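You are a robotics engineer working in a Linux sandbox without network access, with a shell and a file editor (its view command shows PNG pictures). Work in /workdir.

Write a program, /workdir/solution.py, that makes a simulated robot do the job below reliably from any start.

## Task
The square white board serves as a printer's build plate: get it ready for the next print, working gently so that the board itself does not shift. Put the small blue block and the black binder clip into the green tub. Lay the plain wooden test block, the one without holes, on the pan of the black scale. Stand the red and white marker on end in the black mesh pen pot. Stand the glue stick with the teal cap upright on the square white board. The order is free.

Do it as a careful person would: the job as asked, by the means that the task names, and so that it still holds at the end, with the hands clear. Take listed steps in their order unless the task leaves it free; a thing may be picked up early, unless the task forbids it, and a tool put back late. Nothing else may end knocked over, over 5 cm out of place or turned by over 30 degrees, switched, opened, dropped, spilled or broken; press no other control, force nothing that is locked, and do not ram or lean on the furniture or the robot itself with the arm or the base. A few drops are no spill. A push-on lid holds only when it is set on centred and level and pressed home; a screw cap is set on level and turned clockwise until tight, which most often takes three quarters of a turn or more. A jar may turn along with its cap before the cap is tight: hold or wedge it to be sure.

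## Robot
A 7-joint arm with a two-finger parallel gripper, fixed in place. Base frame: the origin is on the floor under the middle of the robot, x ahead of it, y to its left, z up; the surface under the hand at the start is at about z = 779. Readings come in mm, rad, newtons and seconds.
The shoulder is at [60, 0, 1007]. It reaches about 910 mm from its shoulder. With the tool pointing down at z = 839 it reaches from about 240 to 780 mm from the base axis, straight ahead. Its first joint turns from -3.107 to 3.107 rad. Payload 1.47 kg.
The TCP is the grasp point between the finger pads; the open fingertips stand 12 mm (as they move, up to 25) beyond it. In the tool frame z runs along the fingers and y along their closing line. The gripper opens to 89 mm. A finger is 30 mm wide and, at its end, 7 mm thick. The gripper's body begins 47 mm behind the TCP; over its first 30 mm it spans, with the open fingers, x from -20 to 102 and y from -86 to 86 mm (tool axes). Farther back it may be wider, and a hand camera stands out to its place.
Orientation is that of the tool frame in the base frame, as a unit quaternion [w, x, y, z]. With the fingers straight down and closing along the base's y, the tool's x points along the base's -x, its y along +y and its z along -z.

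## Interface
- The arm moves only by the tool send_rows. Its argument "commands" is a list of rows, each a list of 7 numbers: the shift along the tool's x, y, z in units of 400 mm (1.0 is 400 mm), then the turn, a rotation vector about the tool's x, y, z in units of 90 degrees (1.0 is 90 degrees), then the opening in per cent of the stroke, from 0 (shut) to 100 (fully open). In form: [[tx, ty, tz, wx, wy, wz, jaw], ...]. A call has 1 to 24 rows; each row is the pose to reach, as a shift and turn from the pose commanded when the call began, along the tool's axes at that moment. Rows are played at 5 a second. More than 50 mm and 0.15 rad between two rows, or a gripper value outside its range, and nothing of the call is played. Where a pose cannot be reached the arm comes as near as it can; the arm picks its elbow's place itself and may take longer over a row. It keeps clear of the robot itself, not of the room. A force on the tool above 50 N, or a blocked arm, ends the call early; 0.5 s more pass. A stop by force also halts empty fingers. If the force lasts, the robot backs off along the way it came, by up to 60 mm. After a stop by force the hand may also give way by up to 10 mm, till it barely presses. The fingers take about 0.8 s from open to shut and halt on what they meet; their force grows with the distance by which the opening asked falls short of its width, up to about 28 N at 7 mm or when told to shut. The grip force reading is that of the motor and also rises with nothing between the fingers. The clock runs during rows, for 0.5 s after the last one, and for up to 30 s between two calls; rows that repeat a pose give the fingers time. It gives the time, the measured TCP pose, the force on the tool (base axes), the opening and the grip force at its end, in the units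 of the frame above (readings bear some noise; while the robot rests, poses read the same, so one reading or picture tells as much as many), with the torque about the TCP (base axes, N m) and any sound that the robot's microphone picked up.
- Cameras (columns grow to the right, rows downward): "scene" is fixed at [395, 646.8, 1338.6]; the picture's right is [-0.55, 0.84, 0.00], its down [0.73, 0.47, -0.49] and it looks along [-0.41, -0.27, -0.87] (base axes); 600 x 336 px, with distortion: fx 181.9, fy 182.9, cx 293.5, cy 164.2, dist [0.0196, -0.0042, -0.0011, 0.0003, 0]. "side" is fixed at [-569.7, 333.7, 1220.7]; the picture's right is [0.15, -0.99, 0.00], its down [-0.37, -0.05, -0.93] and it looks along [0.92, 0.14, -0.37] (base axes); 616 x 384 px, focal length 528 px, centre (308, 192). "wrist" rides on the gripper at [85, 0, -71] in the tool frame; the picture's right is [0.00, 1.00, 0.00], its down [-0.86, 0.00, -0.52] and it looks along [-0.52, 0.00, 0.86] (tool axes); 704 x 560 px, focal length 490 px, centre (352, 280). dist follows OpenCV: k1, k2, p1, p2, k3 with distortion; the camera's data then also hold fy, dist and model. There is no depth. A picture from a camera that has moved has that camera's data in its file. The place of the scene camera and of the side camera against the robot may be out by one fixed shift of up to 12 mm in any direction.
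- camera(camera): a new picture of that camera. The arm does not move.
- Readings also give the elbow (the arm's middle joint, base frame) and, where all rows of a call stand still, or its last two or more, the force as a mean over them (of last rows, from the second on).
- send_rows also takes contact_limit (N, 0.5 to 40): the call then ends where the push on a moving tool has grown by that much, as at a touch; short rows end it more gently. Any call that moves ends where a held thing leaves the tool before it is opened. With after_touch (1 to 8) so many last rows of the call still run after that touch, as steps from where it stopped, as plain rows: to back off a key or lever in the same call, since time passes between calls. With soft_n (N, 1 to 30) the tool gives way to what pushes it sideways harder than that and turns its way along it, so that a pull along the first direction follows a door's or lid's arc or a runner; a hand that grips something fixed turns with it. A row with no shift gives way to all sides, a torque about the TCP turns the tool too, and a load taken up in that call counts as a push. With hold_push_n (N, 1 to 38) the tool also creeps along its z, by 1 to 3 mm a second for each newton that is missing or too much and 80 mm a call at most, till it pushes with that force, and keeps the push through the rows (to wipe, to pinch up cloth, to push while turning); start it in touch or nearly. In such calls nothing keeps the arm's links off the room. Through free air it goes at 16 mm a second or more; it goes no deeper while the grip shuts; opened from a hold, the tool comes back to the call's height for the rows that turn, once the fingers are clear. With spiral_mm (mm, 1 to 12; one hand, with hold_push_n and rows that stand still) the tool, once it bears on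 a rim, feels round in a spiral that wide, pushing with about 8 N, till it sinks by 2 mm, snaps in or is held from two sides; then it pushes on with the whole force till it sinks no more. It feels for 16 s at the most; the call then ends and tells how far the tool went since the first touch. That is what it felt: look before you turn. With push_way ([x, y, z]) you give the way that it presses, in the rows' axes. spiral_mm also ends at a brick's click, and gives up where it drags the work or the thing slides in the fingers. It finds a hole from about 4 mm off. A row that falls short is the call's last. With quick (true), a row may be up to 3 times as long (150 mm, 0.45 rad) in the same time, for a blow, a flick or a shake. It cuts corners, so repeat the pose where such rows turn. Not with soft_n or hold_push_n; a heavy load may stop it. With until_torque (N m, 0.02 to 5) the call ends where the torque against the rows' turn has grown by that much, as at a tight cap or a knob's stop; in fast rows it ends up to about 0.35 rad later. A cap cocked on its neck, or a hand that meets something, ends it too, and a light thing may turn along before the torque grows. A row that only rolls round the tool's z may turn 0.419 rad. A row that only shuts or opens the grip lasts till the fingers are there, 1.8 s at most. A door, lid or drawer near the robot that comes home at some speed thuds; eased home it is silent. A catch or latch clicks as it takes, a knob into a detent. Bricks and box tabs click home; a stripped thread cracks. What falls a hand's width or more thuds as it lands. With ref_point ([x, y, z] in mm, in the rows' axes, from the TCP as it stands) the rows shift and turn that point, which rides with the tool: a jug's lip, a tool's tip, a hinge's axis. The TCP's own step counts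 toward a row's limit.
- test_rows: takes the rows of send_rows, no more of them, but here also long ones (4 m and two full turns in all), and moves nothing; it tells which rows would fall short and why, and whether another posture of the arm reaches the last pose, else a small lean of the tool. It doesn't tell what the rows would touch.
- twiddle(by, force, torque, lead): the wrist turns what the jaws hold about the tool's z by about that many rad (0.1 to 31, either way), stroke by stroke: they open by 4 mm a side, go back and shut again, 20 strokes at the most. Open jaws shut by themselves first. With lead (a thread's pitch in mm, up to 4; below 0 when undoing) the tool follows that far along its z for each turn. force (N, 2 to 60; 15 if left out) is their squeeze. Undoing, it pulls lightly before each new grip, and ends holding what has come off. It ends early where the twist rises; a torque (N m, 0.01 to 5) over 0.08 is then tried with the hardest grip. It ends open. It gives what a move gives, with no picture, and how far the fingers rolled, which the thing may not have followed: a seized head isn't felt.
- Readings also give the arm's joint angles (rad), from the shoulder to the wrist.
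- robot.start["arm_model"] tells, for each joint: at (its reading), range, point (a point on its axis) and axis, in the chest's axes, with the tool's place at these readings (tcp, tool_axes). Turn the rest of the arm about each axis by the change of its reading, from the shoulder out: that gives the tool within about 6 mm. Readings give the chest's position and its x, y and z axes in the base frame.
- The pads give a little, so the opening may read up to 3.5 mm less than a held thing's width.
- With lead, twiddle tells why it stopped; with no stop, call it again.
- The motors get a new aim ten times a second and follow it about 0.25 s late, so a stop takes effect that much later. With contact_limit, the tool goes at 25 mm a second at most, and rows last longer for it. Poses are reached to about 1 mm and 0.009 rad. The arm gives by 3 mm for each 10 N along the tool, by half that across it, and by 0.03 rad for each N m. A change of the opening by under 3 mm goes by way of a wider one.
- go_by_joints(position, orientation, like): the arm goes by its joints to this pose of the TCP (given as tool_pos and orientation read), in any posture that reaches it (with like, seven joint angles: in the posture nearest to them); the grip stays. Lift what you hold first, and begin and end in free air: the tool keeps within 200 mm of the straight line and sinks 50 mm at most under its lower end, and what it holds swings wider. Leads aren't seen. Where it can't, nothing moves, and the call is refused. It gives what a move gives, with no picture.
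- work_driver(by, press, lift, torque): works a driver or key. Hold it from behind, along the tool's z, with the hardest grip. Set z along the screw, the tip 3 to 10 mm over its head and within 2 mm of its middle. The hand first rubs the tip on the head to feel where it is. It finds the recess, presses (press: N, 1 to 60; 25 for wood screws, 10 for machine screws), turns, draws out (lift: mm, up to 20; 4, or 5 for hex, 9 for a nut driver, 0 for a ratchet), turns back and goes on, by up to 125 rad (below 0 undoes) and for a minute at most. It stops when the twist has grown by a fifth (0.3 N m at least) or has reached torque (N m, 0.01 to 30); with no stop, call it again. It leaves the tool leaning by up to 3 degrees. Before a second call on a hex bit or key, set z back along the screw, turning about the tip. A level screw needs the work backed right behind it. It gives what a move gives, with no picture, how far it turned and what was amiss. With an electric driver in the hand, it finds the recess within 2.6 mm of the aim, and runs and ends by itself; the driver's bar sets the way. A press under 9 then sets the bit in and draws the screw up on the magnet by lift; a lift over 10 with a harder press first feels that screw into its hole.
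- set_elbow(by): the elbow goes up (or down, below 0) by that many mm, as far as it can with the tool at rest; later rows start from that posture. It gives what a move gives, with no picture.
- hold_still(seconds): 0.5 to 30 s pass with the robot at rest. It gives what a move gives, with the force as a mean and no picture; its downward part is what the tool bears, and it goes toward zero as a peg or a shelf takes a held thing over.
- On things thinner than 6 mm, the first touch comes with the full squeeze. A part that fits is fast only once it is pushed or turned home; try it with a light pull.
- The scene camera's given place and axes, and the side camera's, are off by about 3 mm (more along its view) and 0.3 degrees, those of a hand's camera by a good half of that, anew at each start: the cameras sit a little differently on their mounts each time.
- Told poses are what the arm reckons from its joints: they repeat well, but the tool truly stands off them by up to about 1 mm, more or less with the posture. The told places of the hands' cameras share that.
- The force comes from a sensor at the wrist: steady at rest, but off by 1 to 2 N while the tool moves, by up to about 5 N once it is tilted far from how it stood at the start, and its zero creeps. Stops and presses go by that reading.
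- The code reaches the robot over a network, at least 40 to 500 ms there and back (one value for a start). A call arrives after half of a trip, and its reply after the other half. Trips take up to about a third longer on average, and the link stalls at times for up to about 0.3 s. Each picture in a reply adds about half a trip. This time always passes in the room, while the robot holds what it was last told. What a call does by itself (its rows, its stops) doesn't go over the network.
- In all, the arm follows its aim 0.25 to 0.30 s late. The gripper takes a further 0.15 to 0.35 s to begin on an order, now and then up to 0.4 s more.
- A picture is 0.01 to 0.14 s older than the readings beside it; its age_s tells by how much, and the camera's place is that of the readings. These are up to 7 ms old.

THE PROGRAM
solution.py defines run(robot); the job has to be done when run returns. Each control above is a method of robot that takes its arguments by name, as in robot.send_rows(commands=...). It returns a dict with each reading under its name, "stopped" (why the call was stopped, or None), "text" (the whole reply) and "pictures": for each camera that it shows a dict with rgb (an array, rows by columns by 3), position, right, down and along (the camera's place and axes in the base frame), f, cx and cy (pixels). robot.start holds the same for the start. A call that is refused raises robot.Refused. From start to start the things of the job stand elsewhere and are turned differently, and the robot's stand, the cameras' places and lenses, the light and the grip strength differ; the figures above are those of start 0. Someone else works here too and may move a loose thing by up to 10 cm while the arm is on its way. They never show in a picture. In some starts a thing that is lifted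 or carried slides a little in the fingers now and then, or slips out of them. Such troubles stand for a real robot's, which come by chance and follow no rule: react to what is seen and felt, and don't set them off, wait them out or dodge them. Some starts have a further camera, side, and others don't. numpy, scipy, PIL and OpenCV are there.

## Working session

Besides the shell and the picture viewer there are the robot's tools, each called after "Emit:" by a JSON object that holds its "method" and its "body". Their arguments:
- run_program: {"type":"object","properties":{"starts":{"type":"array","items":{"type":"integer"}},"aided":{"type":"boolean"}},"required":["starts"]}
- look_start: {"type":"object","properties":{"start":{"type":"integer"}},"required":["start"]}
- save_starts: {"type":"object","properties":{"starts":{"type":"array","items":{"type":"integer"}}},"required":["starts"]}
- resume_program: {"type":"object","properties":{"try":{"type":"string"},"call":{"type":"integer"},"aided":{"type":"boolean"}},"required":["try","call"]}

Start 0 reads:
clock: 0.0
tool_pos: [160.3, 501.1, 1102.5]
orientation: [-0.001, 0.0, 1.0, 0.0]
contact_force: [0.0, 0.0, 0.0]
moment: [0.0, 0.0, 0.0]
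opening: 88.9
finger_force: 0.1
joint angles: [1.367, 0.126, 0.005, 1.501, 0.002, 1.515, -1.77]
elbow: [77.9, 87.1, 1291.0]
chest position: [-0.0, 0.1, 1007.0]
chest axes: [[1.0, 0.0004, 0.0], [-0.0004, 1.0, 0.0], [0.0, 0.0, 1.0]]
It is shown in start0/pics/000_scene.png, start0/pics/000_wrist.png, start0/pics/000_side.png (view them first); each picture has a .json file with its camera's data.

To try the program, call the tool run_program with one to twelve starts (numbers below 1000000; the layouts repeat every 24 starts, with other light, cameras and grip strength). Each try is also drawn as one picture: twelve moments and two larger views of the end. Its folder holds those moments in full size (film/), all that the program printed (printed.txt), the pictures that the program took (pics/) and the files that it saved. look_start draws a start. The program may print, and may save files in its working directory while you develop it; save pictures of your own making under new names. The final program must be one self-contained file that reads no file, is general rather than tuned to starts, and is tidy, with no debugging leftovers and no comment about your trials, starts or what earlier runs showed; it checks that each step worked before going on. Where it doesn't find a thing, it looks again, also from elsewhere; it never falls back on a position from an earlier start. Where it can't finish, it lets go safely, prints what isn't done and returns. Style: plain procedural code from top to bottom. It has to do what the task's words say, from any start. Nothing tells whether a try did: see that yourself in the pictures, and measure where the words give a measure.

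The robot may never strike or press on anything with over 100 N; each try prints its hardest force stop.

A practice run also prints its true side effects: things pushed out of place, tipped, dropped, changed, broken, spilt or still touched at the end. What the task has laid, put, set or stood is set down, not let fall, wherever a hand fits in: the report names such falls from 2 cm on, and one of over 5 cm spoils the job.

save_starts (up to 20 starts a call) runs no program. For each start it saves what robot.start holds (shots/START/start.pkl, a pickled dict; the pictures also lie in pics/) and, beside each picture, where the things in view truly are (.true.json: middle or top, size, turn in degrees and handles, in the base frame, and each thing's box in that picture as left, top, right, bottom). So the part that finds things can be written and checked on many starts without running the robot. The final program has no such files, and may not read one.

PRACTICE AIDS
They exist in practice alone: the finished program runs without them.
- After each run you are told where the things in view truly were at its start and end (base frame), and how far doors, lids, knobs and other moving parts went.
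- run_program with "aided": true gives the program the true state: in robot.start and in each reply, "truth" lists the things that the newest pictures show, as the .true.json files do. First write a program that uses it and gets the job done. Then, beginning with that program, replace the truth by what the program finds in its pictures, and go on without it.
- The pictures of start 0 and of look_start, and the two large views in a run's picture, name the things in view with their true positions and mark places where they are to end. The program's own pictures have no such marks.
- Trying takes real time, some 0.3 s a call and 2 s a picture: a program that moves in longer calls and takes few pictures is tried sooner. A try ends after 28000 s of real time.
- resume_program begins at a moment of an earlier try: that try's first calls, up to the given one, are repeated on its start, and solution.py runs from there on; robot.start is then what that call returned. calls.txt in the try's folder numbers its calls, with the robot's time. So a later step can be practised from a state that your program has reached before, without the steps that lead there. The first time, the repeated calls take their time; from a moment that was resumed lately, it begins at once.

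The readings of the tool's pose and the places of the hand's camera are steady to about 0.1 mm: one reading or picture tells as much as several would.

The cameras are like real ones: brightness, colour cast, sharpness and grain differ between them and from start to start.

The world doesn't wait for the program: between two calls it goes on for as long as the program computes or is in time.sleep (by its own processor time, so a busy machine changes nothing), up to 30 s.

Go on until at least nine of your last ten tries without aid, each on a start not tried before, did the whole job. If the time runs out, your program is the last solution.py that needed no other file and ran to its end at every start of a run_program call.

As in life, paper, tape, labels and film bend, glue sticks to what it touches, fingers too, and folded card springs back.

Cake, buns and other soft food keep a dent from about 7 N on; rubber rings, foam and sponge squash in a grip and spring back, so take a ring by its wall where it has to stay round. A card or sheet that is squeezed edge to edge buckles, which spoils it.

```bash
cd /workdir; ls -laR . | head -50; cat start0/pics/*.json; nproc; free -g; python3 -c "import cv2, numpy, scipy; print(cv2.__version__, numpy.__version__, scipy.__version__)"
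```

```text
.:
total 16
drwxr-xr-x  4 agent agent 4096 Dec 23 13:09 .
drwxr-xr-x 22 root  root  4096 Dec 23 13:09 ..
drwxr-xr-x  2 agent agent 4096 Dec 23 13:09 pics
drwxr-xr-x  3 agent agent 4096 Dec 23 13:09 start0

./pics:
total 8
drwxr-xr-x 2 agent agent 4096 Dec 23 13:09 .
drwxr-xr-x 4 agent agent 4096 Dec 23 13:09 ..

./start0:
total 12
drwxr-xr-x 3 agent agent 4096 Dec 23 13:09 .
drwxr-xr-x 4 agent agent 4096 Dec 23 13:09 ..
drwxr-xr-x 2 agent agent 4096 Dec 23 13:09 pics

./start0/pics:
total 1200
drwxr-xr-x 2 agent agent   4096 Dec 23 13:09 .
drwxr-xr-x 3 agent agent   4096 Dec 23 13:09 ..
-rw-r--r-- 1 agent agent    275 Jan  1  1970 000_scene.json
-rw-r--r-- 1 agent agent 288039 Jan  1  1970 000_scene.png
-rw-r--r-- 1 agent agent    197 Jan  1  1970 000_side.json
-rw-r--r-- 1 agent agent 332894 Jan  1  1970 000_side.png
-rw-r--r-- 1 agent agent    194 Jan  1  1970 000_wrist.json
-rw-r--r-- 1 agent agent 578851 Jan  1  1970 000_wrist.png
{"position": [395.0, 646.8, 1338.6], "right": [-0.5459, 0.8378, 0.0], "down": [0.7288, 0.4748, -0.4934], "along": [-0.4134, -0.2694, -0.8698], "f": 181.9, "cx": 293.5, "cy": 164.2, "fy": 182.9, "dist": [0.0196, -0.0042, -0.0011, 0.0003, 0], "model": "radial", "age_s": 0.076}{"position": [-569.7, 333.7, 1220.7], "right": [0.1456, -0.9893, 0.0], "down": [-0.3666, -0.0539, -0.9288], "along": [0.9189, 0.1352, -0.3706], "f": 527.5, "cx": 308.0, "cy": 192.0, "age_s": 0.053}{"position": [74.8, 500.9, 1173.5], "right": [-0.0014, 1.0, -0.0011], "down": [0.8568, 0.0017, 0.5157], "along": [0.5157, -0.0003, -0.8568], "f": 489.5, "cx": 352.0, "cy": 280.0, "age_s": 0.035}2
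               total        used        free      shared  buff/cache   available
Mem:               3           0           3           0           0           3
Swap:              0           0           0
4.12.0 2.3.5 1.16.1
```

View /workdir/start0/pics/000_scene.png

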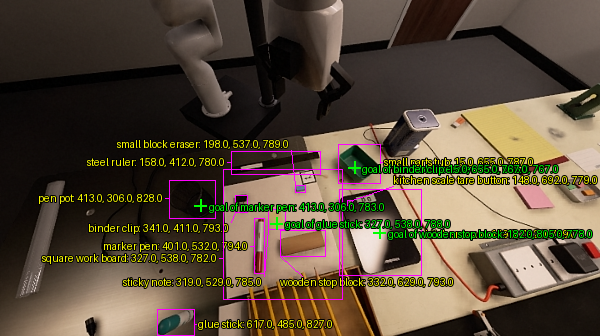

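View /workdir/start0/pics/000_wrist.png

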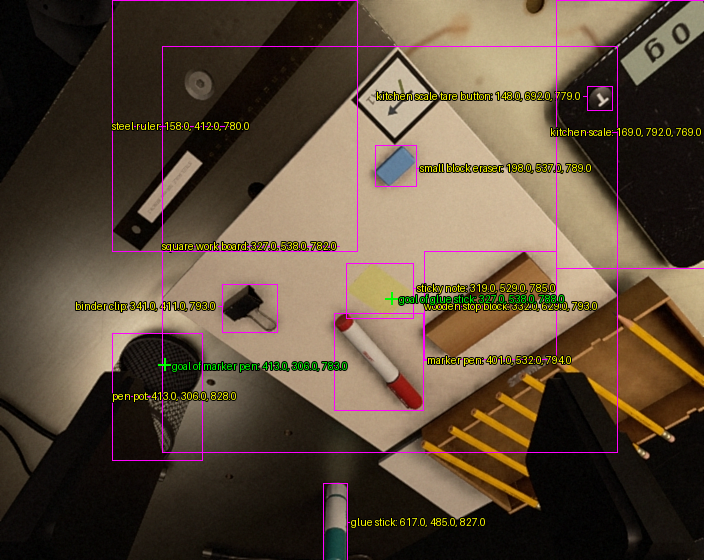

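View /workdir/start0/pics/000_side.png

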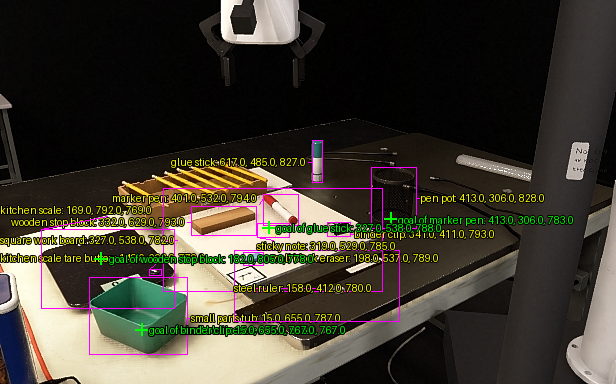

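Emit:
{"method": "save_starts", "body": {"starts": [0,1,2,3,4,5,6,7,8,9,10,11,12,13,14,15,16,17,18,19]}}

```text
shots/0: start.pkl, pics/000_scene.true.json, pics/000_wrist.true.json, pics/000_side.true.json
shots/1: start.pkl, pics/000_scene.true.json, pics/000_wrist.true.json, pics/000_side.true.json
shots/2: start.pkl, pics/000_scene.true.json, pics/000_wrist.true.json, pics/000_side.true.json
shots/3: start.pkl, pics/000_scene.true.json, pics/000_wrist.true.json, pics/000_side.true.json
shots/4: start.pkl, pics/000_scene.true.json, pics/000_wrist.true.json, pics/000_side.true.json
shots/5: start.pkl, pics/000_scene.true.json, pics/000_wrist.true.json, pics/000_side.true.json
shots/6: start.pkl, pics/000_scene.true.json, pics/000_wrist.true.json, pics/000_side.true.json
shots/7: start.pkl, pics/000_scene.true.json, pics/000_wrist.true.json, pics/000_side.true.json
shots/8: start.pkl, pics/000_scene.true.json, pics/000_wrist.true.json, pics/000_side.true.json
shots/9: start.pkl, pics/000_scene.true.json, pics/000_wrist.true.json, pics/000_side.true.json
shots/10: start.pkl, pics/000_scene.true.json, pics/000_wrist.true.json, pics/000_side.true.json
shots/11: start.pkl, pics/000_scene.true.json, pics/000_wrist.true.json, pics/000_side.true.json
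shots/12: start.pkl, pics/000_scene.true.json, pics/000_wrist.true.json, pics/000_side.true.json
shots/13: start.pkl, pics/000_scene.true.json, pics/000_wrist.true.json, pics/000_side.true.json
shots/14: start.pkl, pics/000_scene.true.json, pics/000_wrist.true.json, pics/000_side.true.json
shots/15: start.pkl, pics/000_scene.true.json, pics/000_wrist.true.json, pics/000_side.true.json
shots/16: start.pkl, pics/000_scene.true.json, pics/000_wrist.true.json, pics/000_side.true.json
shots/17: start.pkl, pics/000_scene.true.json, pics/000_wrist.true.json, pics/000_side.true.json
shots/18: start.pkl, pics/000_scene.true.json, pics/000_wrist.true.json, pics/000_side.true.json
shots/19: start.pkl, pics/000_scene.true.json, pics/000_wrist.true.json, pics/000_side.true.json
```

```bash
cd /workdir; ls -R shots/0 shots/1; cat shots/0/pics/*wrist*.true.json
```

```text
shots/0:
pics
start.pkl

shots/0/pics:
000_scene.json
000_scene.png
000_scene.true.json
000_side.json
000_side.png
000_side.true.json
000_wrist.json
000_wrist.png
000_wrist.true.json

shots/1:
pics
start.pkl

shots/1/pics:
000_scene.json
000_scene.png
000_scene.true.json
000_side.json
000_side.png
000_side.true.json
000_wrist.json
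000_wrist.png
000_wrist.true.json
{"time_s": 0.0, "things": [{"name": "small block eraser", "centre": [198.0, 537.0, 789.0], "size": [30.0, 17.0, 9.0], "yaw": -45.0, "tilt": 0, "foot_top_z": [785.0, 794.0], "box": [375, 145, 416, 186]}, {"name": "small parts tub", "centre": [15.0, 655.0, 787.0], "size": [115.0, 85.0, 55.0], "yaw": -110.0, "tilt": 0, "foot_top_z": [760.0, 815.0]}, {"name": "binder clip", "centre": [341.0, 411.0, 793.0], "size": [32.0, 53.0, 17.0], "yaw": -52.0, "tilt": 0, "foot_top_z": [785.0, 802.0], "box": [222, 284, 277, 332]}, {"name": "wooden stop block", "centre": [332.0, 629.0, 793.0], "size": [118.0, 42.0, 16.0], "yaw": -45.0, "tilt": 0, "foot_top_z": [785.0, 801.0], "box": [424, 251, 556, 359]}, {"name": "kitchen scale pan", "top": [182.0, 805.0, 778.0], "size": [146.0, 140.0], "yaw": -45.0}, {"name": "marker pen", "centre": [401.0, 532.0, 794.0], "size": [135.0, 20.0, 18.0], "yaw": 36.0, "tilt": 0, "foot_top_z": [785.0, 803.0], "box": [334, 313, 423, 410]}, {"name": "pen pot", "top": [413.0, 306.0, 783.0], "size": [55.0, 55.0], "yaw": 168.0}, {"name": "glue stick", "centre": [617.0, 485.0, 827.0], "size": [25.0, 24.0, 97.0], "yaw": 158.0, "tilt": 0, "foot_top_z": [779.0, 876.0], "box": [323, 483, 347, 560]}, {"name": "square work board", "centre": [327.0, 538.0, 782.0], "size": [305.0, 305.0, 6.0], "yaw": -44.0, "tilt": 0, "foot_top_z": [779.0, 785.0], "box": [162, 46, 617, 452]}, {"name": "steel ruler", "centre": [158.0, 412.0, 780.0], "size": [314.0, 29.0, 1.0], "yaw": -44.0, "tilt": 0, "foot_top_z": [779.0, 780.0], "box": [112, 0, 357, 251]}, {"name": "sticky note", "centre": [319.0, 529.0, 785.0], "size": [38.0, 51.0, 0.0], "yaw": -39.0, "tilt": 0, "foot_top_z": [785.0, 785.0], "box": [346, 263, 413, 318]}, {"name": "kitchen scale tare button",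 "centre": [148.0, 692.0, 779.0], "handles": [[148.0, 692.0, 781.0]], "moves": "slides", "axis": [0.0, 0.0, -1.0], "now": -0.0, "shut_open": [0.0, 2.0], "box": [587, 86, 612, 110]}, {"name": "pen pot", "centre": [413.0, 306.0, 828.0], "size": [80.0, 80.0, 98.0], "yaw": 168.0, "tilt": 0, "foot_top_z": [779.0, 877.0], "box": [112, 333, 202, 460]}, {"name": "kitchen scale", "centre": [169.0, 792.0, 769.0], "size": [170.0, 220.0, 18.0], "yaw": -45.0, "tilt": 0, "foot_top_z": [760.0, 778.0], "box": [556, 0, 704, 268]}]}
```

Emit:
{"method": "save_starts", "body": {"starts": [20,21,22,23,24,25,26,27,28,29,30,31,32,33,34,35,36,37,38,39]}}

```text
shots/20: start.pkl, pics/000_scene.true.json, pics/000_wrist.true.json, pics/000_side.true.json
shots/21: start.pkl, pics/000_scene.true.json, pics/000_wrist.true.json, pics/000_side.true.json
shots/22: start.pkl, pics/000_scene.true.json, pics/000_wrist.true.json, pics/000_side.true.json
shots/23: start.pkl, pics/000_scene.true.json, pics/000_wrist.true.json, pics/000_side.true.json
shots/24: start.pkl, pics/000_scene.true.json, pics/000_wrist.true.json, pics/000_side.true.json
shots/25: start.pkl, pics/000_scene.true.json, pics/000_wrist.true.json, pics/000_side.true.json
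shots/26: start.pkl, pics/000_scene.true.json, pics/000_wrist.true.json, pics/000_side.true.json
shots/27: start.pkl, pics/000_scene.true.json, pics/000_wrist.true.json, pics/000_side.true.json
shots/28: start.pkl, pics/000_scene.true.json, pics/000_wrist.true.json, pics/000_side.true.json
shots/29: start.pkl, pics/000_scene.true.json, pics/000_wrist.true.json, pics/000_side.true.json
shots/30: start.pkl, pics/000_scene.true.json, pics/000_wrist.true.json, pics/000_side.true.json
shots/31: start.pkl, pics/000_scene.true.json, pics/000_wrist.true.json, pics/000_side.true.json
shots/32: start.pkl, pics/000_scene.true.json, pics/000_wrist.true.json, pics/000_side.true.json
shots/33: start.pkl, pics/000_scene.true.json, pics/000_wrist.true.json, pics/000_side.true.json
shots/34: start.pkl, pics/000_scene.true.json, pics/000_wrist.true.json, pics/000_side.true.json
shots/35: start.pkl, pics/000_scene.true.json, pics/000_wrist.true.json, pics/000_side.true.json
shots/36: start.pkl, pics/000_scene.true.json, pics/000_wrist.true.json, pics/000_side.true.json
shots/37: start.pkl, pics/000_scene.true.json, pics/000_wrist.true.json, pics/000_side.true.json
shots/38: start.pkl, pics/000_scene.true.json, pics/000_wrist.true.json, pics/000_side.true.json
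shots/39: start.pkl, pics/000_scene.true.json, pics/000_wrist.true.json, pics/000_side.true.json
```

```bash
cd /workdir; cat > summ.py <<'E'
import pickle, json, glob, sys, numpy as np
def truth(s):
    T={}
    for f in glob.glob(f'shots/{s}/pics/*.true.json'):
        for t in json.load(open(f))['things']:
            k=t['name']+('_top' if 'top' in t else '')
            T[k]=t
    return T
if __name__=='__main__':
    d=pickle.load(open('shots/0/start.pkl','rb'))
    for k,v in d.items():
        if k!='pictures': print(k,v)
    for k,v in d['pictures'].items(): print(k,{a:(b if a!='rgb' else b.shape) for a,b in v.items()})
    names=set()
    for s in range(40): names|=set(truth(s))
    print(names)
    for s in range(40):
        d=pickle.load(open(f'shots/{s}/start.pkl','rb'))
        print(s,d['tool_pos'],d['orientation'],d.get('chest position',d.get('chest_position')),list(d['pictures']),d['pictures']['scene']['position'],d['pictures']['scene']['f'],d['pictures']['wrist']['f'])
E
python3 summ.py
```

```text
stopped None
text clock: 0.0
tool_pos: [160.3, 501.1, 1102.5]
orientation: [-0.001, 0.0, 1.0, 0.0]
contact_force: [0.0, 0.0, 0.0]
moment: [0.0, 0.0, 0.0]
opening: 88.9
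finger_force: 0.1
joint angles: [1.367, 0.126, 0.005, 1.501, 0.002, 1.515, -1.77]
elbow: [77.9, 87.1, 1291.0]
chest position: [-0.0, 0.1, 1007.0]
chest axes: [[1.0, 0.0004, 0.0], [-0.0004, 1.0, 0.0], [0.0, 0.0, 1.0]]
clock 0.0
tool_pos [160.3, 501.1, 1102.5]
orientation [-0.001, 0.0, 1.0, 0.0]
contact_force [0.0, 0.0, 0.0]
moment [0.0, 0.0, 0.0]
opening 88.9
finger_force 0.1
joint angles [1.367, 0.126, 0.005, 1.501, 0.002, 1.515, -1.77]
elbow [77.9, 87.1, 1291.0]
chest position [-0.0, 0.1, 1007.0]
chest axes [[1.0, 0.0004, 0.0], [-0.0004, 1.0, 0.0], [0.0, 0.0, 1.0]]
arm_model {'at': [1.36677, 0.12566, 0.00576, 1.50133, 0.00087, 1.51495, -1.76889], 'range': [[-3.05433, 3.05433], [-2.02458, 2.05949], [-3.05433, 3.05433], [-0.05236, 3.15905], [-3.05433, 3.05433], [-1.65806, 3.10669], [-3.05433, 3.05433]], 'point': [[60.0, 0.0, 0.0], [60.0, 0.0, 0.0], [67.4, 36.0, 290.7], [77.7, 87.0, 284.1], [146.0, 426.5, 342.3], [146.0, 426.5, 342.3], [160.8, 501.1, 245.2]], 'axis': [[0.0, 0.0, 1.0], [-0.9792, 0.2027, 0.0], [0.0254, 0.1228, 0.9921], [-0.9804, 0.1971, 0.0007], [0.1968, 0.9788, -0.0561], [-0.9804, 0.1972, 0.0016], [-0.0016, 0.0001, -1.0]], 'slides': [False, False, False, False, False, False, False], 'tcp': [160.6, 501.1, 95.4], 'tool_axes': [[-1.0, 0.0003, 0.0016], [0.0003, 1.0, 0.0001], [-0.0016, 0.0001, -1.0]]}
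scene {'position': array([ 395. ,  646.8, 1338.6]), 'right': array([-0.5459,  0.8378,  0.    ]), 'down': array([ 0.7288,  0.4748, -0.4934]), 'along': array([-0.4134, -0.2694, -0.8698]), 'f': 181.9, 'cx': 293.5, 'cy': 164.2, 'fy': 182.9, 'dist': array([ 0.0196, -0.0042, -0.0011,  0.0003,  0.    ]), 'model': 'radial', 'age_s': 0.076, 'rgb': (336, 600, 3)}
wrist {'position': array([  74.8,  500.9, 1173.5]), 'right': array([-0.0014,  1.    , -0.0011]), 'down': array([0.8568, 0.0017, 0.5157]), 'along': array([ 5.157e-01, -3.000e-04, -8.568e-01]), 'f': 489.5, 'cx': 352.0, 'cy': 280.0, 'age_s': 0.035, 'rgb': (560, 704, 3)}
side {'position': array([-569.7,  333.7, 1220.7]), 'right': array([ 0.1456, -0.9893,  0.    ]), 'down': array([-0.3666, -0.0539, -0.9288]), 'along': array([ 0.9189,  0.1352, -0.3706]), 'f': 527.5, 'cx': 308.0, 'cy': 192.0, 'age_s': 0.053, 'rgb': (384, 616, 3)}
{'kitchen scale', 'kitchen scale pan_top', 'unsharpened pencil', 'small barrel plug', 'thick black cable', 'steel ruler', 'kitchen scale tare button', 'thick cable connector', 'electric pencil sharpener', 'small parts tub', 'thin lead connector', 'thin black lead', 'marker pen', 'pen pot_top', 'pen pot', 'wooden stop block', 'square work board', 'shavings bin', 'plastic film roll', 'glue stick', 'small block eraser', 'binder clip', 'sticky note'}
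0 [160.3, 501.1, 1102.5] [-0.001, 0.0, 1.0, 0.0] [-0.0, 0.1, 1007.0] ['scene', 'wrist', 'side'] [ 395.   646.8 1338.6] 181.9 489.5
1 [246.1, 332.2, 1046.4] [0.0, -0.001, 1.0, 0.0] [-0.2, 0.1, 1007.0] ['scene', 'wrist', 'side'] [ 399.4  496.4 1497.6] 254.1 489.5
2 [391.8, -19.1, 1069.3] [0.0, 0.001, 1.0, 0.0] [-0.0, 0.1, 1007.1] ['scene', 'wrist', 'side'] [  56.3  493.5 1341.1] 275.2 489.5
3 [-105.2, 479.3, 1100.2] [0.001, -0.001, 1.0, 0.0] [0.1, 0.0, 1006.9] ['scene', 'wrist', 'side'] [ 217.2  499.6 1497.4] 206.6 489.5
4 [220.1, 402.5, 1071.2] [0.0, 0.0, 1.0, 0.0] [0.0, -0.0, 1007.0] ['scene', 'wrist', 'side'] [ 395.2  647.2 1338.3] 191.7 489.5
5 [101.9, 439.2, 1049.4] [0.0, -0.001, 1.0, 0.001] [-0.0, -0.1, 1006.9] ['scene', 'wrist', 'side'] [ 397.6  651.  1497.3] 181.9 489.5
6 [407.2, 345.7, 1047.7] [0.0, 0.0, 1.0, 0.0] [-0.1, -0.0, 1006.9] ['scene', 'wrist', 'side'] [  51.4  494.8 1338.2] 181.9 489.5
7 [429.1, 256.6, 1071.6] [0.0, -0.002, 1.0, 0.0] [0.1, -0.2, 1007.1] ['scene', 'wrist', 'side'] [  54.5  501.8 1498.1] 216.2 489.5
8 [49.9, 428.5, 1068.7] [-0.001, 0.002, 1.0, 0.0] [-0.0, -0.2, 1006.9] ['scene', 'wrist', 'side'] [ 396.6  648.4 1497.6] 212.1 489.5
9 [391.6, 12.5, 1048.5] [0.0, 0.0, 1.0, 0.0] [-0.1, 0.1, 1006.9] ['scene', 'wrist', 'side'] [  50.7  642.1 1500. ] 219.2 489.5
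10 [446.0, -9.1, 1095.6] [0.0, 0.0, 1.0, 0.0] [0.1, 0.0, 1007.1] ['scene', 'wrist', 'side'] [ 395.6  645.4 1498.9] 205.3 489.5
11 [58.7, 359.0, 1072.2] [-0.001, 0.0, 1.0, 0.001] [-0.0, -0.1, 1006.9] ['scene', 'wrist', 'side'] [ 222.2  497.6 1497.5] 207.6 489.5
12 [460.0, 5.2, 1051.1] [0.0, 0.001, 1.0, -0.001] [0.0, -0.1, 1007.0] ['scene', 'wrist', 'side'] [ 223.9  644.4 1499.2] 276.1 489.5
13 [-19.5, 498.0, 1116.8] [0.0, -0.001, 1.0, 0.0] [0.1, -0.0, 1007.0] ['scene', 'wrist', 'side'] [ 219.6  646.2 1497.7] 231.8 489.5
14 [404.4, 263.0, 1064.8] [0.0, 0.0, 1.0, 0.0] [0.1, -0.1, 1007.0] ['scene', 'wrist', 'side'] [  54.6  647.8 1498.2] 245.5 489.5
15 [426.9, -16.9, 1113.4] [0.0, 0.0, 1.0, 0.0] [-0.0, -0.0, 1007.0] ['scene', 'wrist', 'side'] [ 224.6 -640.5 1343.3] 264.8 489.5
16 [448.4, -251.3, 1107.7] [-0.001, -0.001, 1.0, 0.0] [-0.0, 0.0, 1007.0] ['scene', 'wrist', 'side'] [ 224.4  493.4 1499.9] 269.7 489.5
17 [337.8, 148.5, 1068.0] [-0.001, 0.0, 1.0, 0.0] [0.1, 0.0, 1007.0] ['scene', 'wrist', 'side'] [ 400.   497.5 1497.2] 215.8 489.5
18 [343.3, -153.9, 1126.2] [0.001, 0.0, 1.0, -0.001] [-0.2, -0.1, 1007.1] ['scene', 'wrist', 'side'] [  48.1  640.8 1501.6] 181.9 489.5
19 [373.1, 119.4, 1118.9] [0.0, 0.001, 1.0, 0.0] [0.1, 0.2, 1007.0] ['scene', 'wrist', 'side'] [ 227.8  645.1 1341.4] 223.8 489.5
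20 [388.6, -51.4, 1131.3] [0.0, 0.001, 1.0, 0.0] [-0.1, -0.1, 1007.0] ['scene', 'wrist', 'side'] [ 218.8 -638.6 1345.3] 247.6 489.5
21 [-39.7, 395.0, 1082.6] [0.0, 0.0, 1.0, 0.0] [-0.0, -0.1, 1007.0] ['scene', 'wrist', 'side'] [ 221.8  503.5 1497.6] 181.9 489.5
22 [111.0, 376.4, 1053.5] [0.0, -0.001, 1.0, 0.0] [-0.2, 0.0, 1007.0] ['scene', 'wrist', 'side'] [ 400.1  647.  1497.4] 216.0 489.5
23 [412.9, 125.4, 1027.1] [0.001, -0.001, 1.0, 0.001] [-0.1, 0.0, 1007.1] ['scene', 'wrist', 'side'] [  56.2  498.3 1498.8] 185.6 489.5
24 [298.1, 433.0, 1070.8] [0.0, 0.0, 1.0, 0.0] [-0.0, 0.0, 1006.9] ['scene', 'wrist', 'side'] [ 399.3  653.3 1497.4] 181.9 489.5
25 [426.0, -70.7, 1082.4] [0.001, 0.0, 1.0, 0.0] [-0.2, 0.2, 1007.1] ['scene', 'wrist', 'side'] [ 221.9  642.3 1339.9] 199.7 489.5
26 [443.9, 237.0, 1123.9] [0.0, 0.0, 1.0, 0.0] [-0.1, -0.0, 1007.1] ['scene', 'wrist', 'side'] [  55.6  644.  1500.2] 218.0 489.5
27 [102.7, 351.0, 1028.4] [0.0, 0.0, 1.0, 0.0] [0.0, 0.1, 1007.1] ['scene', 'wrist', 'side'] [ 395.8  649.9 1497.7] 252.8 489.5
28 [390.3, 248.8, 1055.3] [0.0, 0.0, 1.0, 0.0] [-0.0, -0.0, 1007.1] ['scene', 'wrist', 'side'] [  53.6  499.2 1497.6] 257.1 489.5
29 [400.7, 212.9, 1060.3] [0.0, -0.001, 1.0, 0.0] [0.1, 0.1, 1007.1] ['scene', 'wrist', 'side'] [ 395.3  496.6 1498.5] 181.9 489.5
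30 [445.3, 220.1, 1077.0] [0.0, 0.0, 1.0, 0.0] [-0.0, -0.0, 1007.0] ['scene', 'wrist', 'side'] [  56.5  497.8 1339.2] 206.5 489.5
31 [403.7, 260.1, 1114.9] [0.0, 0.0, 1.0, 0.001] [-0.1, 0.1, 1006.9] ['scene', 'wrist', 'side'] [ 222.6  648.1 1497.5] 194.8 489.5
32 [91.0, 497.9, 1133.2] [0.0, 0.0, 1.0, 0.0] [-0.0, 0.1, 1007.1] ['scene', 'wrist', 'side'] [ 395.9  650.8 1497.8] 201.1 489.5
33 [382.6, -10.6, 1116.9] [0.0, 0.0, 1.0, 0.0] [-0.1, -0.1, 1007.0] ['scene', 'wrist', 'side'] [  57.   646.4 1499.9] 233.4 489.5
34 [378.5, 26.1, 1125.5] [0.0, 0.0, 1.0, 0.0] [-0.2, 0.1, 1007.0] ['scene', 'wrist', 'side'] [  53.4  642.2 1500.7] 238.5 489.5
35 [407.8, 218.5, 1065.4] [0.0, -0.001, 1.0, 0.0] [-0.0, 0.0, 1006.8] ['scene', 'wrist', 'side'] [  55.8  503.  1498.9] 226.3 489.5
36 [435.0, 278.2, 1124.4] [0.0, 0.001, 1.0, 0.0] [0.1, 0.0, 1007.1] ['scene', 'wrist', 'side'] [  52.6 -490.4 1502.2] 218.5 489.5
37 [103.8, 360.2, 1068.1] [0.0, 0.0, 1.0, 0.0] [-0.0, -0.1, 1007.0] ['scene', 'wrist', 'side'] [ 395.4  650.2 1497.9] 222.7 489.5
38 [182.8, 483.4, 1060.2] [0.0, 0.0, 1.0, 0.0] [0.0, -0.1, 1007.0] ['scene', 'wrist', 'side'] [ 398.9  644.9 1338.2] 183.3 489.5
39 [266.3, 413.2, 1130.8] [0.0, 0.0, 1.0, 0.0] [0.0, 0.2, 1007.2] ['scene', 'wrist', 'side'] [ 402.   643.1 1339.4] 208.1 489.5
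```

```bash
cd /workdir; cat > summ2.py <<'E'
from summ import *
ks=['square work board','small block eraser','binder clip','wooden stop block','marker pen','glue stick','pen pot','small parts tub','kitchen scale','kitchen scale pan_top','sticky note']
for k in ks:
    print('==',k)
    out=[]
    for s in range(28):
        T=truth(s)
        t=T.get(k)
        if not t: out.append(f'{s}: none'); continue
        c=np.array(t.get('centre',t.get('top')))
        b=T['square work board']; a=np.radians(b['yaw']); d=c[:2]-b['centre'][:2]
        l=(d@[np.cos(a),np.sin(a)], d@[-np.sin(a),np.cos(a)])
        out.append(f"{s}: {c.astype(int).tolist()} r{np.hypot(c[0]-60,c[1]):.0f} y{t['yaw']:.0f} L({l[0]:.0f},{l[1]:.0f},{(t['yaw']-b['yaw']+180)%360-180:.0f})")
    print(' | '.join(out))
    print({(tuple(truth(s)[k]['size']),truth(s)[k].get('tilt'),tuple(truth(s)[k].get('foot_top_z',()))) for s in range(40) if k in truth(s)})
E
python3 summ2.py
cat > mont.py <<'E'
import cv2, sys, numpy as np
def mont(files,out,cols,w,labels=None):
    ims=[]
    for i,f in enumerate(files):
        im=cv2.imread(f) if isinstance(f,str) else f
        im=cv2.resize(im,(w,int(im.shape[0]*w/im.shape[1])),interpolation=cv2.INTER_AREA if w<im.shape[1] else cv2.INTER_CUBIC)
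        if labels: cv2.putText(im,str(labels[i]),(4,18),0,0.6,(0,255,255),2)
        ims.append(im)
    h=max(i.shape[0] for i in ims)
    ims=[cv2.copyMakeBorder(i,0,h-i.shape[0],0,0,0) for i in ims]
    while len(ims)%cols: ims.append(np.zeros_like(ims[0]))
    cv2.imwrite(out,np.vstack([np.hstack(ims[i:i+cols]) for i in range(0,len(ims),cols)]))
if __name__=='__main__':
    mont(sys.argv[4:],sys.argv[1],int(sys.argv[2]),int(sys.argv[3]),[f.split('/')[1]+' '+f.split('/')[-1][:7] for f in sys.argv[4:]])
E
mkdir -p v; python3 mont.py v/a.jpg 3 640 shots/{1,2,3,4,5,6}/pics/000_wrist.png; python3 mont.py v/b.jpg 3 600 shots/{1,2,3,4,5,6,7,8,9,10,11,12}/pics/000_scene.png
```

```text
== square work board
0: [327, 538, 782] r601 y-44 L(0,0,0) | 1: [610, 397, 782] r678 y-44 L(0,0,0) | 2: [612, 149, 782] r572 y-89 L(0,0,0) | 3: [327, 538, 782] r601 y-44 L(0,0,0) | 4: [362, 573, 782] r648 y-44 L(0,0,0) | 5: [398, 538, 782] r635 y-44 L(0,0,0) | 6: [539, 467, 782] r669 y-44 L(0,0,0) | 7: [327, 538, 782] r601 y-44 L(0,0,0) | 8: [327, 538, 782] r601 y-44 L(0,0,0) | 9: [612, 149, 782] r572 y-89 L(0,0,0) | 10: [612, 149, 782] r572 y-89 L(0,0,0) | 11: [327, 538, 782] r601 y-44 L(0,0,0) | 12: [562, 199, 782] r540 y-89 L(0,0,0) | 13: [398, 538, 782] r635 y-44 L(0,0,0) | 14: [362, 573, 782] r648 y-44 L(0,0,0) | 15: [612, 149, 782] r572 y-89 L(0,0,0) | 16: [662, 149, 782] r620 y-89 L(0,0,0) | 17: [398, 538, 782] r635 y-44 L(0,0,0) | 18: [562, 199, 782] r540 y-89 L(0,0,0) | 19: [612, 149, 782] r572 y-89 L(0,0,0) | 20: [662, 149, 782] r620 y-89 L(0,0,0) | 21: [327, 538, 782] r601 y-44 L(0,0,0) | 22: [362, 573, 782] r648 y-44 L(0,0,0) | 23: [362, 573, 782] r648 y-44 L(0,0,0) | 24: [327, 538, 782] r601 y-44 L(0,0,0) | 25: [610, 397, 782] r678 y-44 L(0,0,0) | 26: [612, 149, 782] r572 y-89 L(0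,0,0) | 27: [327, 538, 782] r601 y-44 L(0,0,0)
{((305.0, 305.0, 6.0), 0, (779.0, 785.0))}
== small block eraser
0: [198, 537, 789] r554 y-45 L(-92,-90,-1) | 1: [481, 396, 789] r578 y-45 L(-92,-90,-1) | 2: [520, 240, 789] r519 y-90 L(-93,-90,-1) | 3: [198, 537, 789] r554 y-45 L(-92,-90,-1) | 4: [233, 573, 789] r599 y-45 L(-93,-90,-1) | 5: [268, 538, 789] r577 y-45 L(-94,-90,-1) | 6: [410, 467, 789] r584 y-45 L(-93,-90,-1) | 7: [198, 537, 789] r554 y-45 L(-92,-90,-1) | 8: [198, 537, 789] r554 y-45 L(-92,-90,-1) | 9: [520, 240, 789] r519 y-90 L(-93,-90,-1) | 10: [520, 240, 789] r519 y-90 L(-93,-90,-1) | 11: [198, 537, 789] r554 y-45 L(-92,-90,-1) | 12: [470, 290, 789] r502 y-90 L(-93,-90,-1) | 13: [268, 538, 789] r577 y-45 L(-94,-90,-1) | 14: [233, 573, 789] r599 y-45 L(-93,-90,-1) | 15: [520, 240, 789] r519 y-90 L(-93,-90,-1) | 16: [570, 240, 789] r564 y-90 L(-93,-90,-1) | 17: [268, 538, 789] r577 y-45 L(-94,-90,-1) | 18: [470, 290, 789] r502 y-90 L(-93,-90,-1) | 19: [520, 240, 789] r519 y-90 L(-93,-90,-1) | 20: [570, 240, 789] r564 y-90 L(-93,-90,-1) | 21: [198, 537, 789] r554 y-45 L(-92,-90,-1) | 22: [233, 573, 789] r599 y-45 L(-93,-90,-1) | 23: [233, 573, 789] r599 y-45 L(-93,-90,-1) | 24: [198, 537, 789] r554 y-45 L(-92,-90,-1) | 25: [481, 396, 789] r578 y-45 L(-92,-90,-1) | 26: [520, 240, 789] r519 y-90 L(-93,-90,-1) | 27: [198, 537, 789] r554 y-45 L(-92,-90,-1)
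{((30.0, 17.0, 9.0), 0, (785.0, 794.0))}
== binder clip
0: [341, 411, 793] r498 y-52 L(98,-82,-8) | 1: [634, 236, 793] r621 y-30 L(129,-99,14) | 2: [563, 88, 793] r511 y83 L(60,-50,172) | 3: [423, 544, 793] r654 y68 L(65,71,112) | 4: [462, 533, 793] r668 y-109 L(100,41,-65) | 5: [322, 490, 793] r556 y57 L(-21,-87,101) | 6: [423, 539, 793] r650 y139 L(-133,-29,-177) | 7: [363, 376, 793] r483 y140 L(138,-92,-176) | 8: [272, 497, 793] r540 y-138 L(-11,-68,-94) | 9: [582, 271, 793] r588 y-43 L(-123,-28,46) | 10: [505, 32, 793] r446 y149 L(115,-109,-122) | 11: [239, 586, 793] r613 y0 L(-97,-27,44) | 12: [439, 206, 793] r431 y129 L(-9,-123,-142) | 13: [378, 395, 793] r507 y64 L(85,-117,108) | 14: [387, 432, 793] r542 y175 L(116,-84,-141) | 15: [490, 116, 793] r445 y9 L(31,-123,98) | 16: [643, 238, 793] r630 y-9 L(-89,-17,80) | 17: [343, 572, 793] r638 y170 L(-63,-14,-146) | 18: [628, 88, 793] r575 y-176 L(112,64,-87) | 19: [512, 22, 793] r453 y123 L(125,-102,-148) | 20: [628, 219, 793] r609 y-19 L(-71,-33,70) | 21: [225, 609, 793] r631 y-139 L(-123,-20,-95) | 22: [475, 573, 793] r707 y-56 L(81,78,-12) | 23: [467, 588, 793] r715 y-77 L(65,84,-33) | 24: [341, 411, 793] r498 y-52 L(98,-82,-8) | 25: [634, 236, 793] r621 y-30 L(129,-99,14) | 26: [563, 88, 793] r511 y83 L(60,-50,172) | 27: [423, 544, 793] r654 y68 L(65,71,112)
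{((32.0, 53.0, 17.0), 0, (785.0, 802.0))}
== wooden stop block
0: [332, 629, 793] r685 y-45 L(-60,69,-1) | 1: [615, 488, 793] r739 y-45 L(-60,69,-1) | 2: [680, 210, 793] r655 y-90 L(-60,69,-1) | 3: [332, 629, 793] r685 y-45 L(-60,69,-1) | 4: [367, 665, 793] r732 y-45 L(-60,70,-1) | 5: [403, 629, 793] r716 y-45 L(-60,69,-1) | 6: [544, 559, 793] r739 y-45 L(-60,70,-1) | 7: [332, 629, 793] r685 y-45 L(-60,69,-1) | 8: [332, 629, 793] r685 y-45 L(-60,69,-1) | 9: [680, 210, 793] r655 y-90 L(-60,69,-1) | 10: [680, 210, 793] r655 y-90 L(-60,69,-1) | 11: [332, 629, 793] r685 y-45 L(-60,69,-1) | 12: [630, 260, 793] r626 y-90 L(-60,69,-1) | 13: [403, 629, 793] r716 y-45 L(-60,69,-1) | 14: [367, 665, 793] r732 y-45 L(-60,70,-1) | 15: [680, 210, 793] r655 y-90 L(-60,69,-1) | 16: [730, 210, 793] r702 y-90 L(-60,69,-1) | 17: [403, 629, 793] r716 y-45 L(-60,69,-1) | 18: [630, 260, 793] r626 y-90 L(-60,69,-1) | 19: [680, 210, 793] r655 y-90 L(-60,69,-1) | 20: [730, 210, 793] r702 y-90 L(-60,69,-1) | 21: [332, 629, 793] r685 y-45 L(-60,69,-1) | 22: [367, 665, 793] r732 y-45 L(-60,70,-1) | 23: [367, 665, 793] r732 y-45 L(-60,70,-1) | 24: [332, 629, 793] r685 y-45 L(-60,69,-1) | 25: [615, 488, 793] r739 y-45 L(-60,69,-1) | 26: [680, 210, 793] r655 y-90 L(-60,69,-1) | 27: [332, 629, 793] r685 y-45 L(-60,69,-1)
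{((118.0, 42.0, 16.0), 0, (785.0, 801.0))}
== marker pen
0: [401, 532, 794] r632 y36 L(57,47,80) | 1: [694, 357, 794] r728 y-86 L(88,30,-42) | 2: [634, 36, 794] r575 y-179 L(113,20,-90) | 3: [336, 406, 794] r491 y-140 L(98,-89,-96) | 4: [390, 434, 794] r545 y-98 L(117,-81,-54) | 5: [452, 485, 794] r624 y84 L(76,-1,128) | 6: [614, 429, 794] r701 y-124 L(80,25,-80) | 7: [432, 506, 794] r628 y101 L(98,50,145) | 8: [413, 492, 794] r606 y32 L(94,27,76) | 9: [506, 98, 794] r457 y-66 L(49,-107,23) | 10: [629, 58, 794] r572 y36 L(91,15,125) | 11: [366, 441, 794] r537 y72 L(95,-43,116) | 12: [508, 100, 794] r459 y34 L(98,-56,123) | 13: [504, 496, 794] r666 y-144 L(105,43,-100) | 14: [476, 560, 794] r698 y14 L(91,70,58) | 15: [533, 28, 794] r474 y-150 L(120,-81,-61) | 16: [726, 47, 794] r668 y-149 L(103,62,-60) | 17: [416, 425, 794] r554 y11 L(91,-69,55) | 18: [468, 84, 794] r417 y-166 L(113,-96,-77) | 19: [641, 51, 794] r583 y-95 L(98,27,-6) | 20: [683, 19, 794] r623 y-15 L(130,19,74) | 21: [312, 424, 794] r493 y-165 L(68,-92,-121) | 22: [406, 474, 794] r587 y73 L(100,-41,117) | 23: [368, 473, 794] r564 y53 L(74,-68,97) | 24: [401, 532, 794] r632 y36 L(57,47,80) | 25: [694, 357, 794] r728 y-86 L(88,30,-42) | 26: [634, 36, 794] r575 y-179 L(113,20,-90) | 27: [336, 406, 794] r491 y-140 L(98,-89,-96)
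{((135.0, 20.0, 18.0), 0, (785.0, 803.0))}
== glue stick
0: [617, 485, 827] r739 y158 L(245,163,-158) | 1: [816, 160, 827] r773 y-135 L(313,-27,-91) | 2: [705, -47, 827] r647 y39 L(198,90,128) | 3: [517, 282, 827] r537 y135 L(315,-52,179) | 4: [590, 501, 827] r729 y68 L(214,107,112) | 5: [729, 386, 827] r772 y82 L(344,121,126) | 6: [645, 262, 827] r641 y-65 L(219,-74,-21) | 7: [317, 209, 827] r331 y-58 L(221,-244,-14) | 8: [588, 532, 827] r750 y-121 L(192,177,-77) | 9: [728, -182, 827] r692 y111 L(333,110,-160) | 10: [840, -135, 827] r792 y-179 L(288,223,-90) | 11: [655, 477, 827] r763 y140 L(278,184,-176) | 12: [671, -87, 827] r617 y78 L(288,104,167) | 13: [468, 156, 827] r437 y63 L(316,-226,107) | 14: [644, 398, 827] r707 y120 L(324,70,164) | 15: [721, -92, 827] r667 y171 L(243,105,-100) | 16: [543, -171, 827] r512 y-130 L(318,-125,-41) | 17: [665, 470, 827] r766 y-29 L(239,137,15) | 18: [627, -9, 827] r567 y110 L(209,61,-161) | 19: [622, -177, 827] r589 y-174 L(326,4,-85) | 20: [634, -103, 827] r583 y-169 L(251,-32,-80) | 21: [470, 223, 827] r467 y-155 L(322,-127,-111) | 22: [720, 522, 827] r841 y71 L(293,212,115) | 23: [658, 379, 827] r708 y-44 L(348,66,0) | 24: [617, 485, 827] r739 y158 L(245,163,-158) | 25: [816, 160, 827] r773 y-135 L(313,-27,-91) | 26: [705, -47, 827] r647 y39 L(198,90,128) | 27: [517, 282, 827] r537 y135 L(315,-52,179)
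{((25.0, 24.0, 97.0), 0, (779.0, 876.0))}
== pen pot
0: [413, 306, 828] r467 y168 L(223,-107,-148) | 1: none | 2: [426, -105, 828] r381 y83 L(251,-190,172) | 3: none | 4: [503, 317, 828] r545 y15 L(279,-86,59) | 5: none | 6: [601, 163, 828] r565 y132 L(256,-176,176) | 7: [420, 252, 828] r439 y161 L(266,-141,-155) | 8: [306, 257, 828] r356 y-60 L(180,-217,-16) | 9: [509, -87, 828] r457 y134 L(234,-107,-137) | 10: [370, -60, 828] r316 y59 L(205,-246,148) | 11: none | 12: [316, -71, 828] r266 y139 L(266,-251,-132) | 13: none | 14: [529, 392, 828] r611 y-144 L(246,-14,-100) | 15: [370, -128, 828] r335 y-89 L(273,-247,0) | 16: [443, -48, 828] r386 y-166 L(193,-222,-77) | 17: [484, 194, 828] r466 y50 L(301,-188,94) | 18: [471, -31, 828] r412 y-103 L(228,-95,-14) | 19: [529, -114, 828] r483 y96 L(262,-88,-175) | 20: [418, -43, 828] r361 y1 L(188,-247,90) | 21: none | 22: [479, 354, 828] r549 y-91 L(236,-76,-47) | 23: [385, 305, 828] r446 y-117 L(203,-177,-73) | 24: [413, 306, 828] r467 y168 L(223,-107,-148) | 25: [615, 24, 828] r556 y124 L(263,-265,168) | 26: none | 27: none
{((80.0, 80.0, 98.0), 0, (779.0, 877.0))}
== small parts tub
0: [15, 655, 787] r657 y-110 L(-306,-133,-66) | 1: [238, 476, 787] r508 y-114 L(-322,-202,-70) | 2: [434, 468, 787] r599 y112 L(-322,-172,-159) | 3: [-15, 603, 787] r608 y-178 L(-291,-191,-134) | 4: [41, 610, 787] r610 y56 L(-257,-196,100) | 5: [89, 662, 787] r663 y-88 L(-308,-125,-44) | 6: [151, 531, 787] r539 y-106 L(-324,-223,-62) | 7: [-9, 631, 787] r635 y-92 L(-306,-167,-48) | 8: [14, 669, 787] r671 y-47 L(-316,-123,-3) | 9: [346, 443, 787] r527 y102 L(-299,-261,-169) | 10: [358, 426, 787] r520 y-143 L(-281,-249,-54) | 11: [24, 640, 787] r641 y-141 L(-289,-137,-97) | 12: [369, 497, 787] r585 y-160 L(-301,-188,-71) | 13: [8, 598, 787] r600 y0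 L(-322,-228,44) | 14: [-2, 581, 787] r584 y-118 L(-267,-247,-74) | 15: [358, 466, 787] r553 y-14 L(-321,-248,75) | 16: [532, 442, 787] r647 y-94 L(-295,-125,-5) | 17: [6, 590, 787] r592 y97 L(-318,-235,141) | 18: [422, 466, 787] r590 y31 L(-269,-135,120) | 19: [369, 440, 787] r538 y88 L(-295,-238,177) | 20: [404, 476, 787] r587 y-93 L(-331,-252,-4) | 21: [-9, 600, 787] r604 y-104 L(-285,-189,-60) | 22: [62, 672, 787] r672 y-53 L(-285,-137,-9) | 23: [69, 642, 787] r642 y61 L(-259,-154,105) | 24: [15, 655, 787] r657 y-110 L(-306,-133,-66) | 25: [238, 476, 787] r508 y-114 L(-322,-202,-70) | 26: [434, 468, 787] r599 y112 L(-322,-172,-159) | 27: [-15, 603, 787] r608 y-178 L(-291,-191,-134)
{((115.0, 85.0, 55.0), 0, (760.0, 815.0))}
== kitchen scale
0: [169, 792, 769] r799 y-45 L(-290,73,-1) | 1: none | 2: none | 3: none | 4: none | 5: none | 6: none | 7: none | 8: none | 9: none | 10: none | 11: none | 12: none | 13: none | 14: none | 15: none | 16: none | 17: none | 18: none | 19: none | 20: none | 21: none | 22: none | 23: none | 24: none | 25: none | 26: none | 27: none
{((170.0, 220.0, 18.0), 0, (760.0, 778.0))}
== kitchen scale pan_top
0: [182, 805, 778] r814 y-45 L(-290,91,-1) | 1: [465, 663, 778] r777 y-45 L(-289,91,-1) | 2: [698, 440, 778] r775 y-90 L(-289,91,-1) | 3: [182, 805, 778] r814 y-45 L(-290,91,-1) | 4: [217, 840, 778] r855 y-45 L(-290,91,-1) | 5: [253, 805, 778] r828 y-45 L(-290,91,-1) | 6: [395, 734, 778] r807 y-45 L(-289,92,-1) | 7: [182, 805, 778] r814 y-45 L(-290,91,-1) | 8: [182, 805, 778] r814 y-45 L(-290,91,-1) | 9: [698, 440, 778] r775 y-90 L(-289,91,-1) | 10: [698, 440, 778] r775 y-90 L(-289,91,-1) | 11: [182, 805, 778] r814 y-45 L(-290,91,-1) | 12: [648, 490, 778] r765 y-90 L(-289,91,-1) | 13: [253, 805, 778] r828 y-45 L(-290,91,-1) | 14: [217, 840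, 778] r855 y-45 L(-290,91,-1) | 15: [698, 440, 778] r775 y-90 L(-289,91,-1) | 16: [748, 440, 778] r817 y-90 L(-289,91,-1) | 17: [253, 805, 778] r828 y-45 L(-290,91,-1) | 18: [648, 490, 778] r765 y-90 L(-289,91,-1) | 19: [698, 440, 778] r775 y-90 L(-289,91,-1) | 20: [748, 440, 778] r817 y-90 L(-289,91,-1) | 21: [182, 805, 778] r814 y-45 L(-290,91,-1) | 22: [217, 840, 778] r855 y-45 L(-290,91,-1) | 23: [217, 840, 778] r855 y-45 L(-290,91,-1) | 24: [182, 805, 778] r814 y-45 L(-290,91,-1) | 25: [465, 663, 778] r777 y-45 L(-289,91,-1) | 26: [698, 440, 778] r775 y-90 L(-289,91,-1) | 27: [182, 805, 778] r814 y-45 L(-290,91,-1)
{((146.0, 140.0), None, ())}
== sticky note
0: [319, 529, 785] r589 y-39 L(0,-12,5) | 1: [602, 388, 785] r667 y-39 L(0,-12,5) | 2: [600, 148, 785] r560 y-84 L(1,-12,5) | 3: none | 4: [355, 564, 785] r636 y-39 L(1,-11,5) | 5: [390, 529, 785] r623 y-39 L(0,-12,5) | 6: [532, 458, 785] r658 y-39 L(1,-11,5) | 7: [319, 529, 785] r589 y-39 L(0,-12,5) | 8: [319, 529, 785] r589 y-39 L(0,-12,5) | 9: [600, 148, 785] r560 y-84 L(1,-12,5) | 10: [600, 148, 785] r560 y-84 L(1,-12,5) | 11: [319, 529, 785] r589 y-39 L(0,-12,5) | 12: [550, 198, 785] r528 y-84 L(1,-12,5) | 13: none | 14: [355, 564, 785] r636 y-39 L(1,-11,5) | 15: [600, 148, 785] r560 y-84 L(1,-12,5) | 16: none | 17: none | 18: none | 19: [600, 148, 785] r560 y-84 L(1,-12,5) | 20: none | 21: none | 22: [355, 564, 785] r636 y-39 L(1,-11,5) | 23: none | 24: [319, 529, 785] r589 y-39 L(0,-12,5) | 25: none | 26: [600, 148, 785] r560 y-84 L(1,-12,5) | 27: [319, 529, 785] r589 y-39 L(0,-12,5)
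{((38.0, 51.0, 0.0), 0, (785.0, 785.0))}
```

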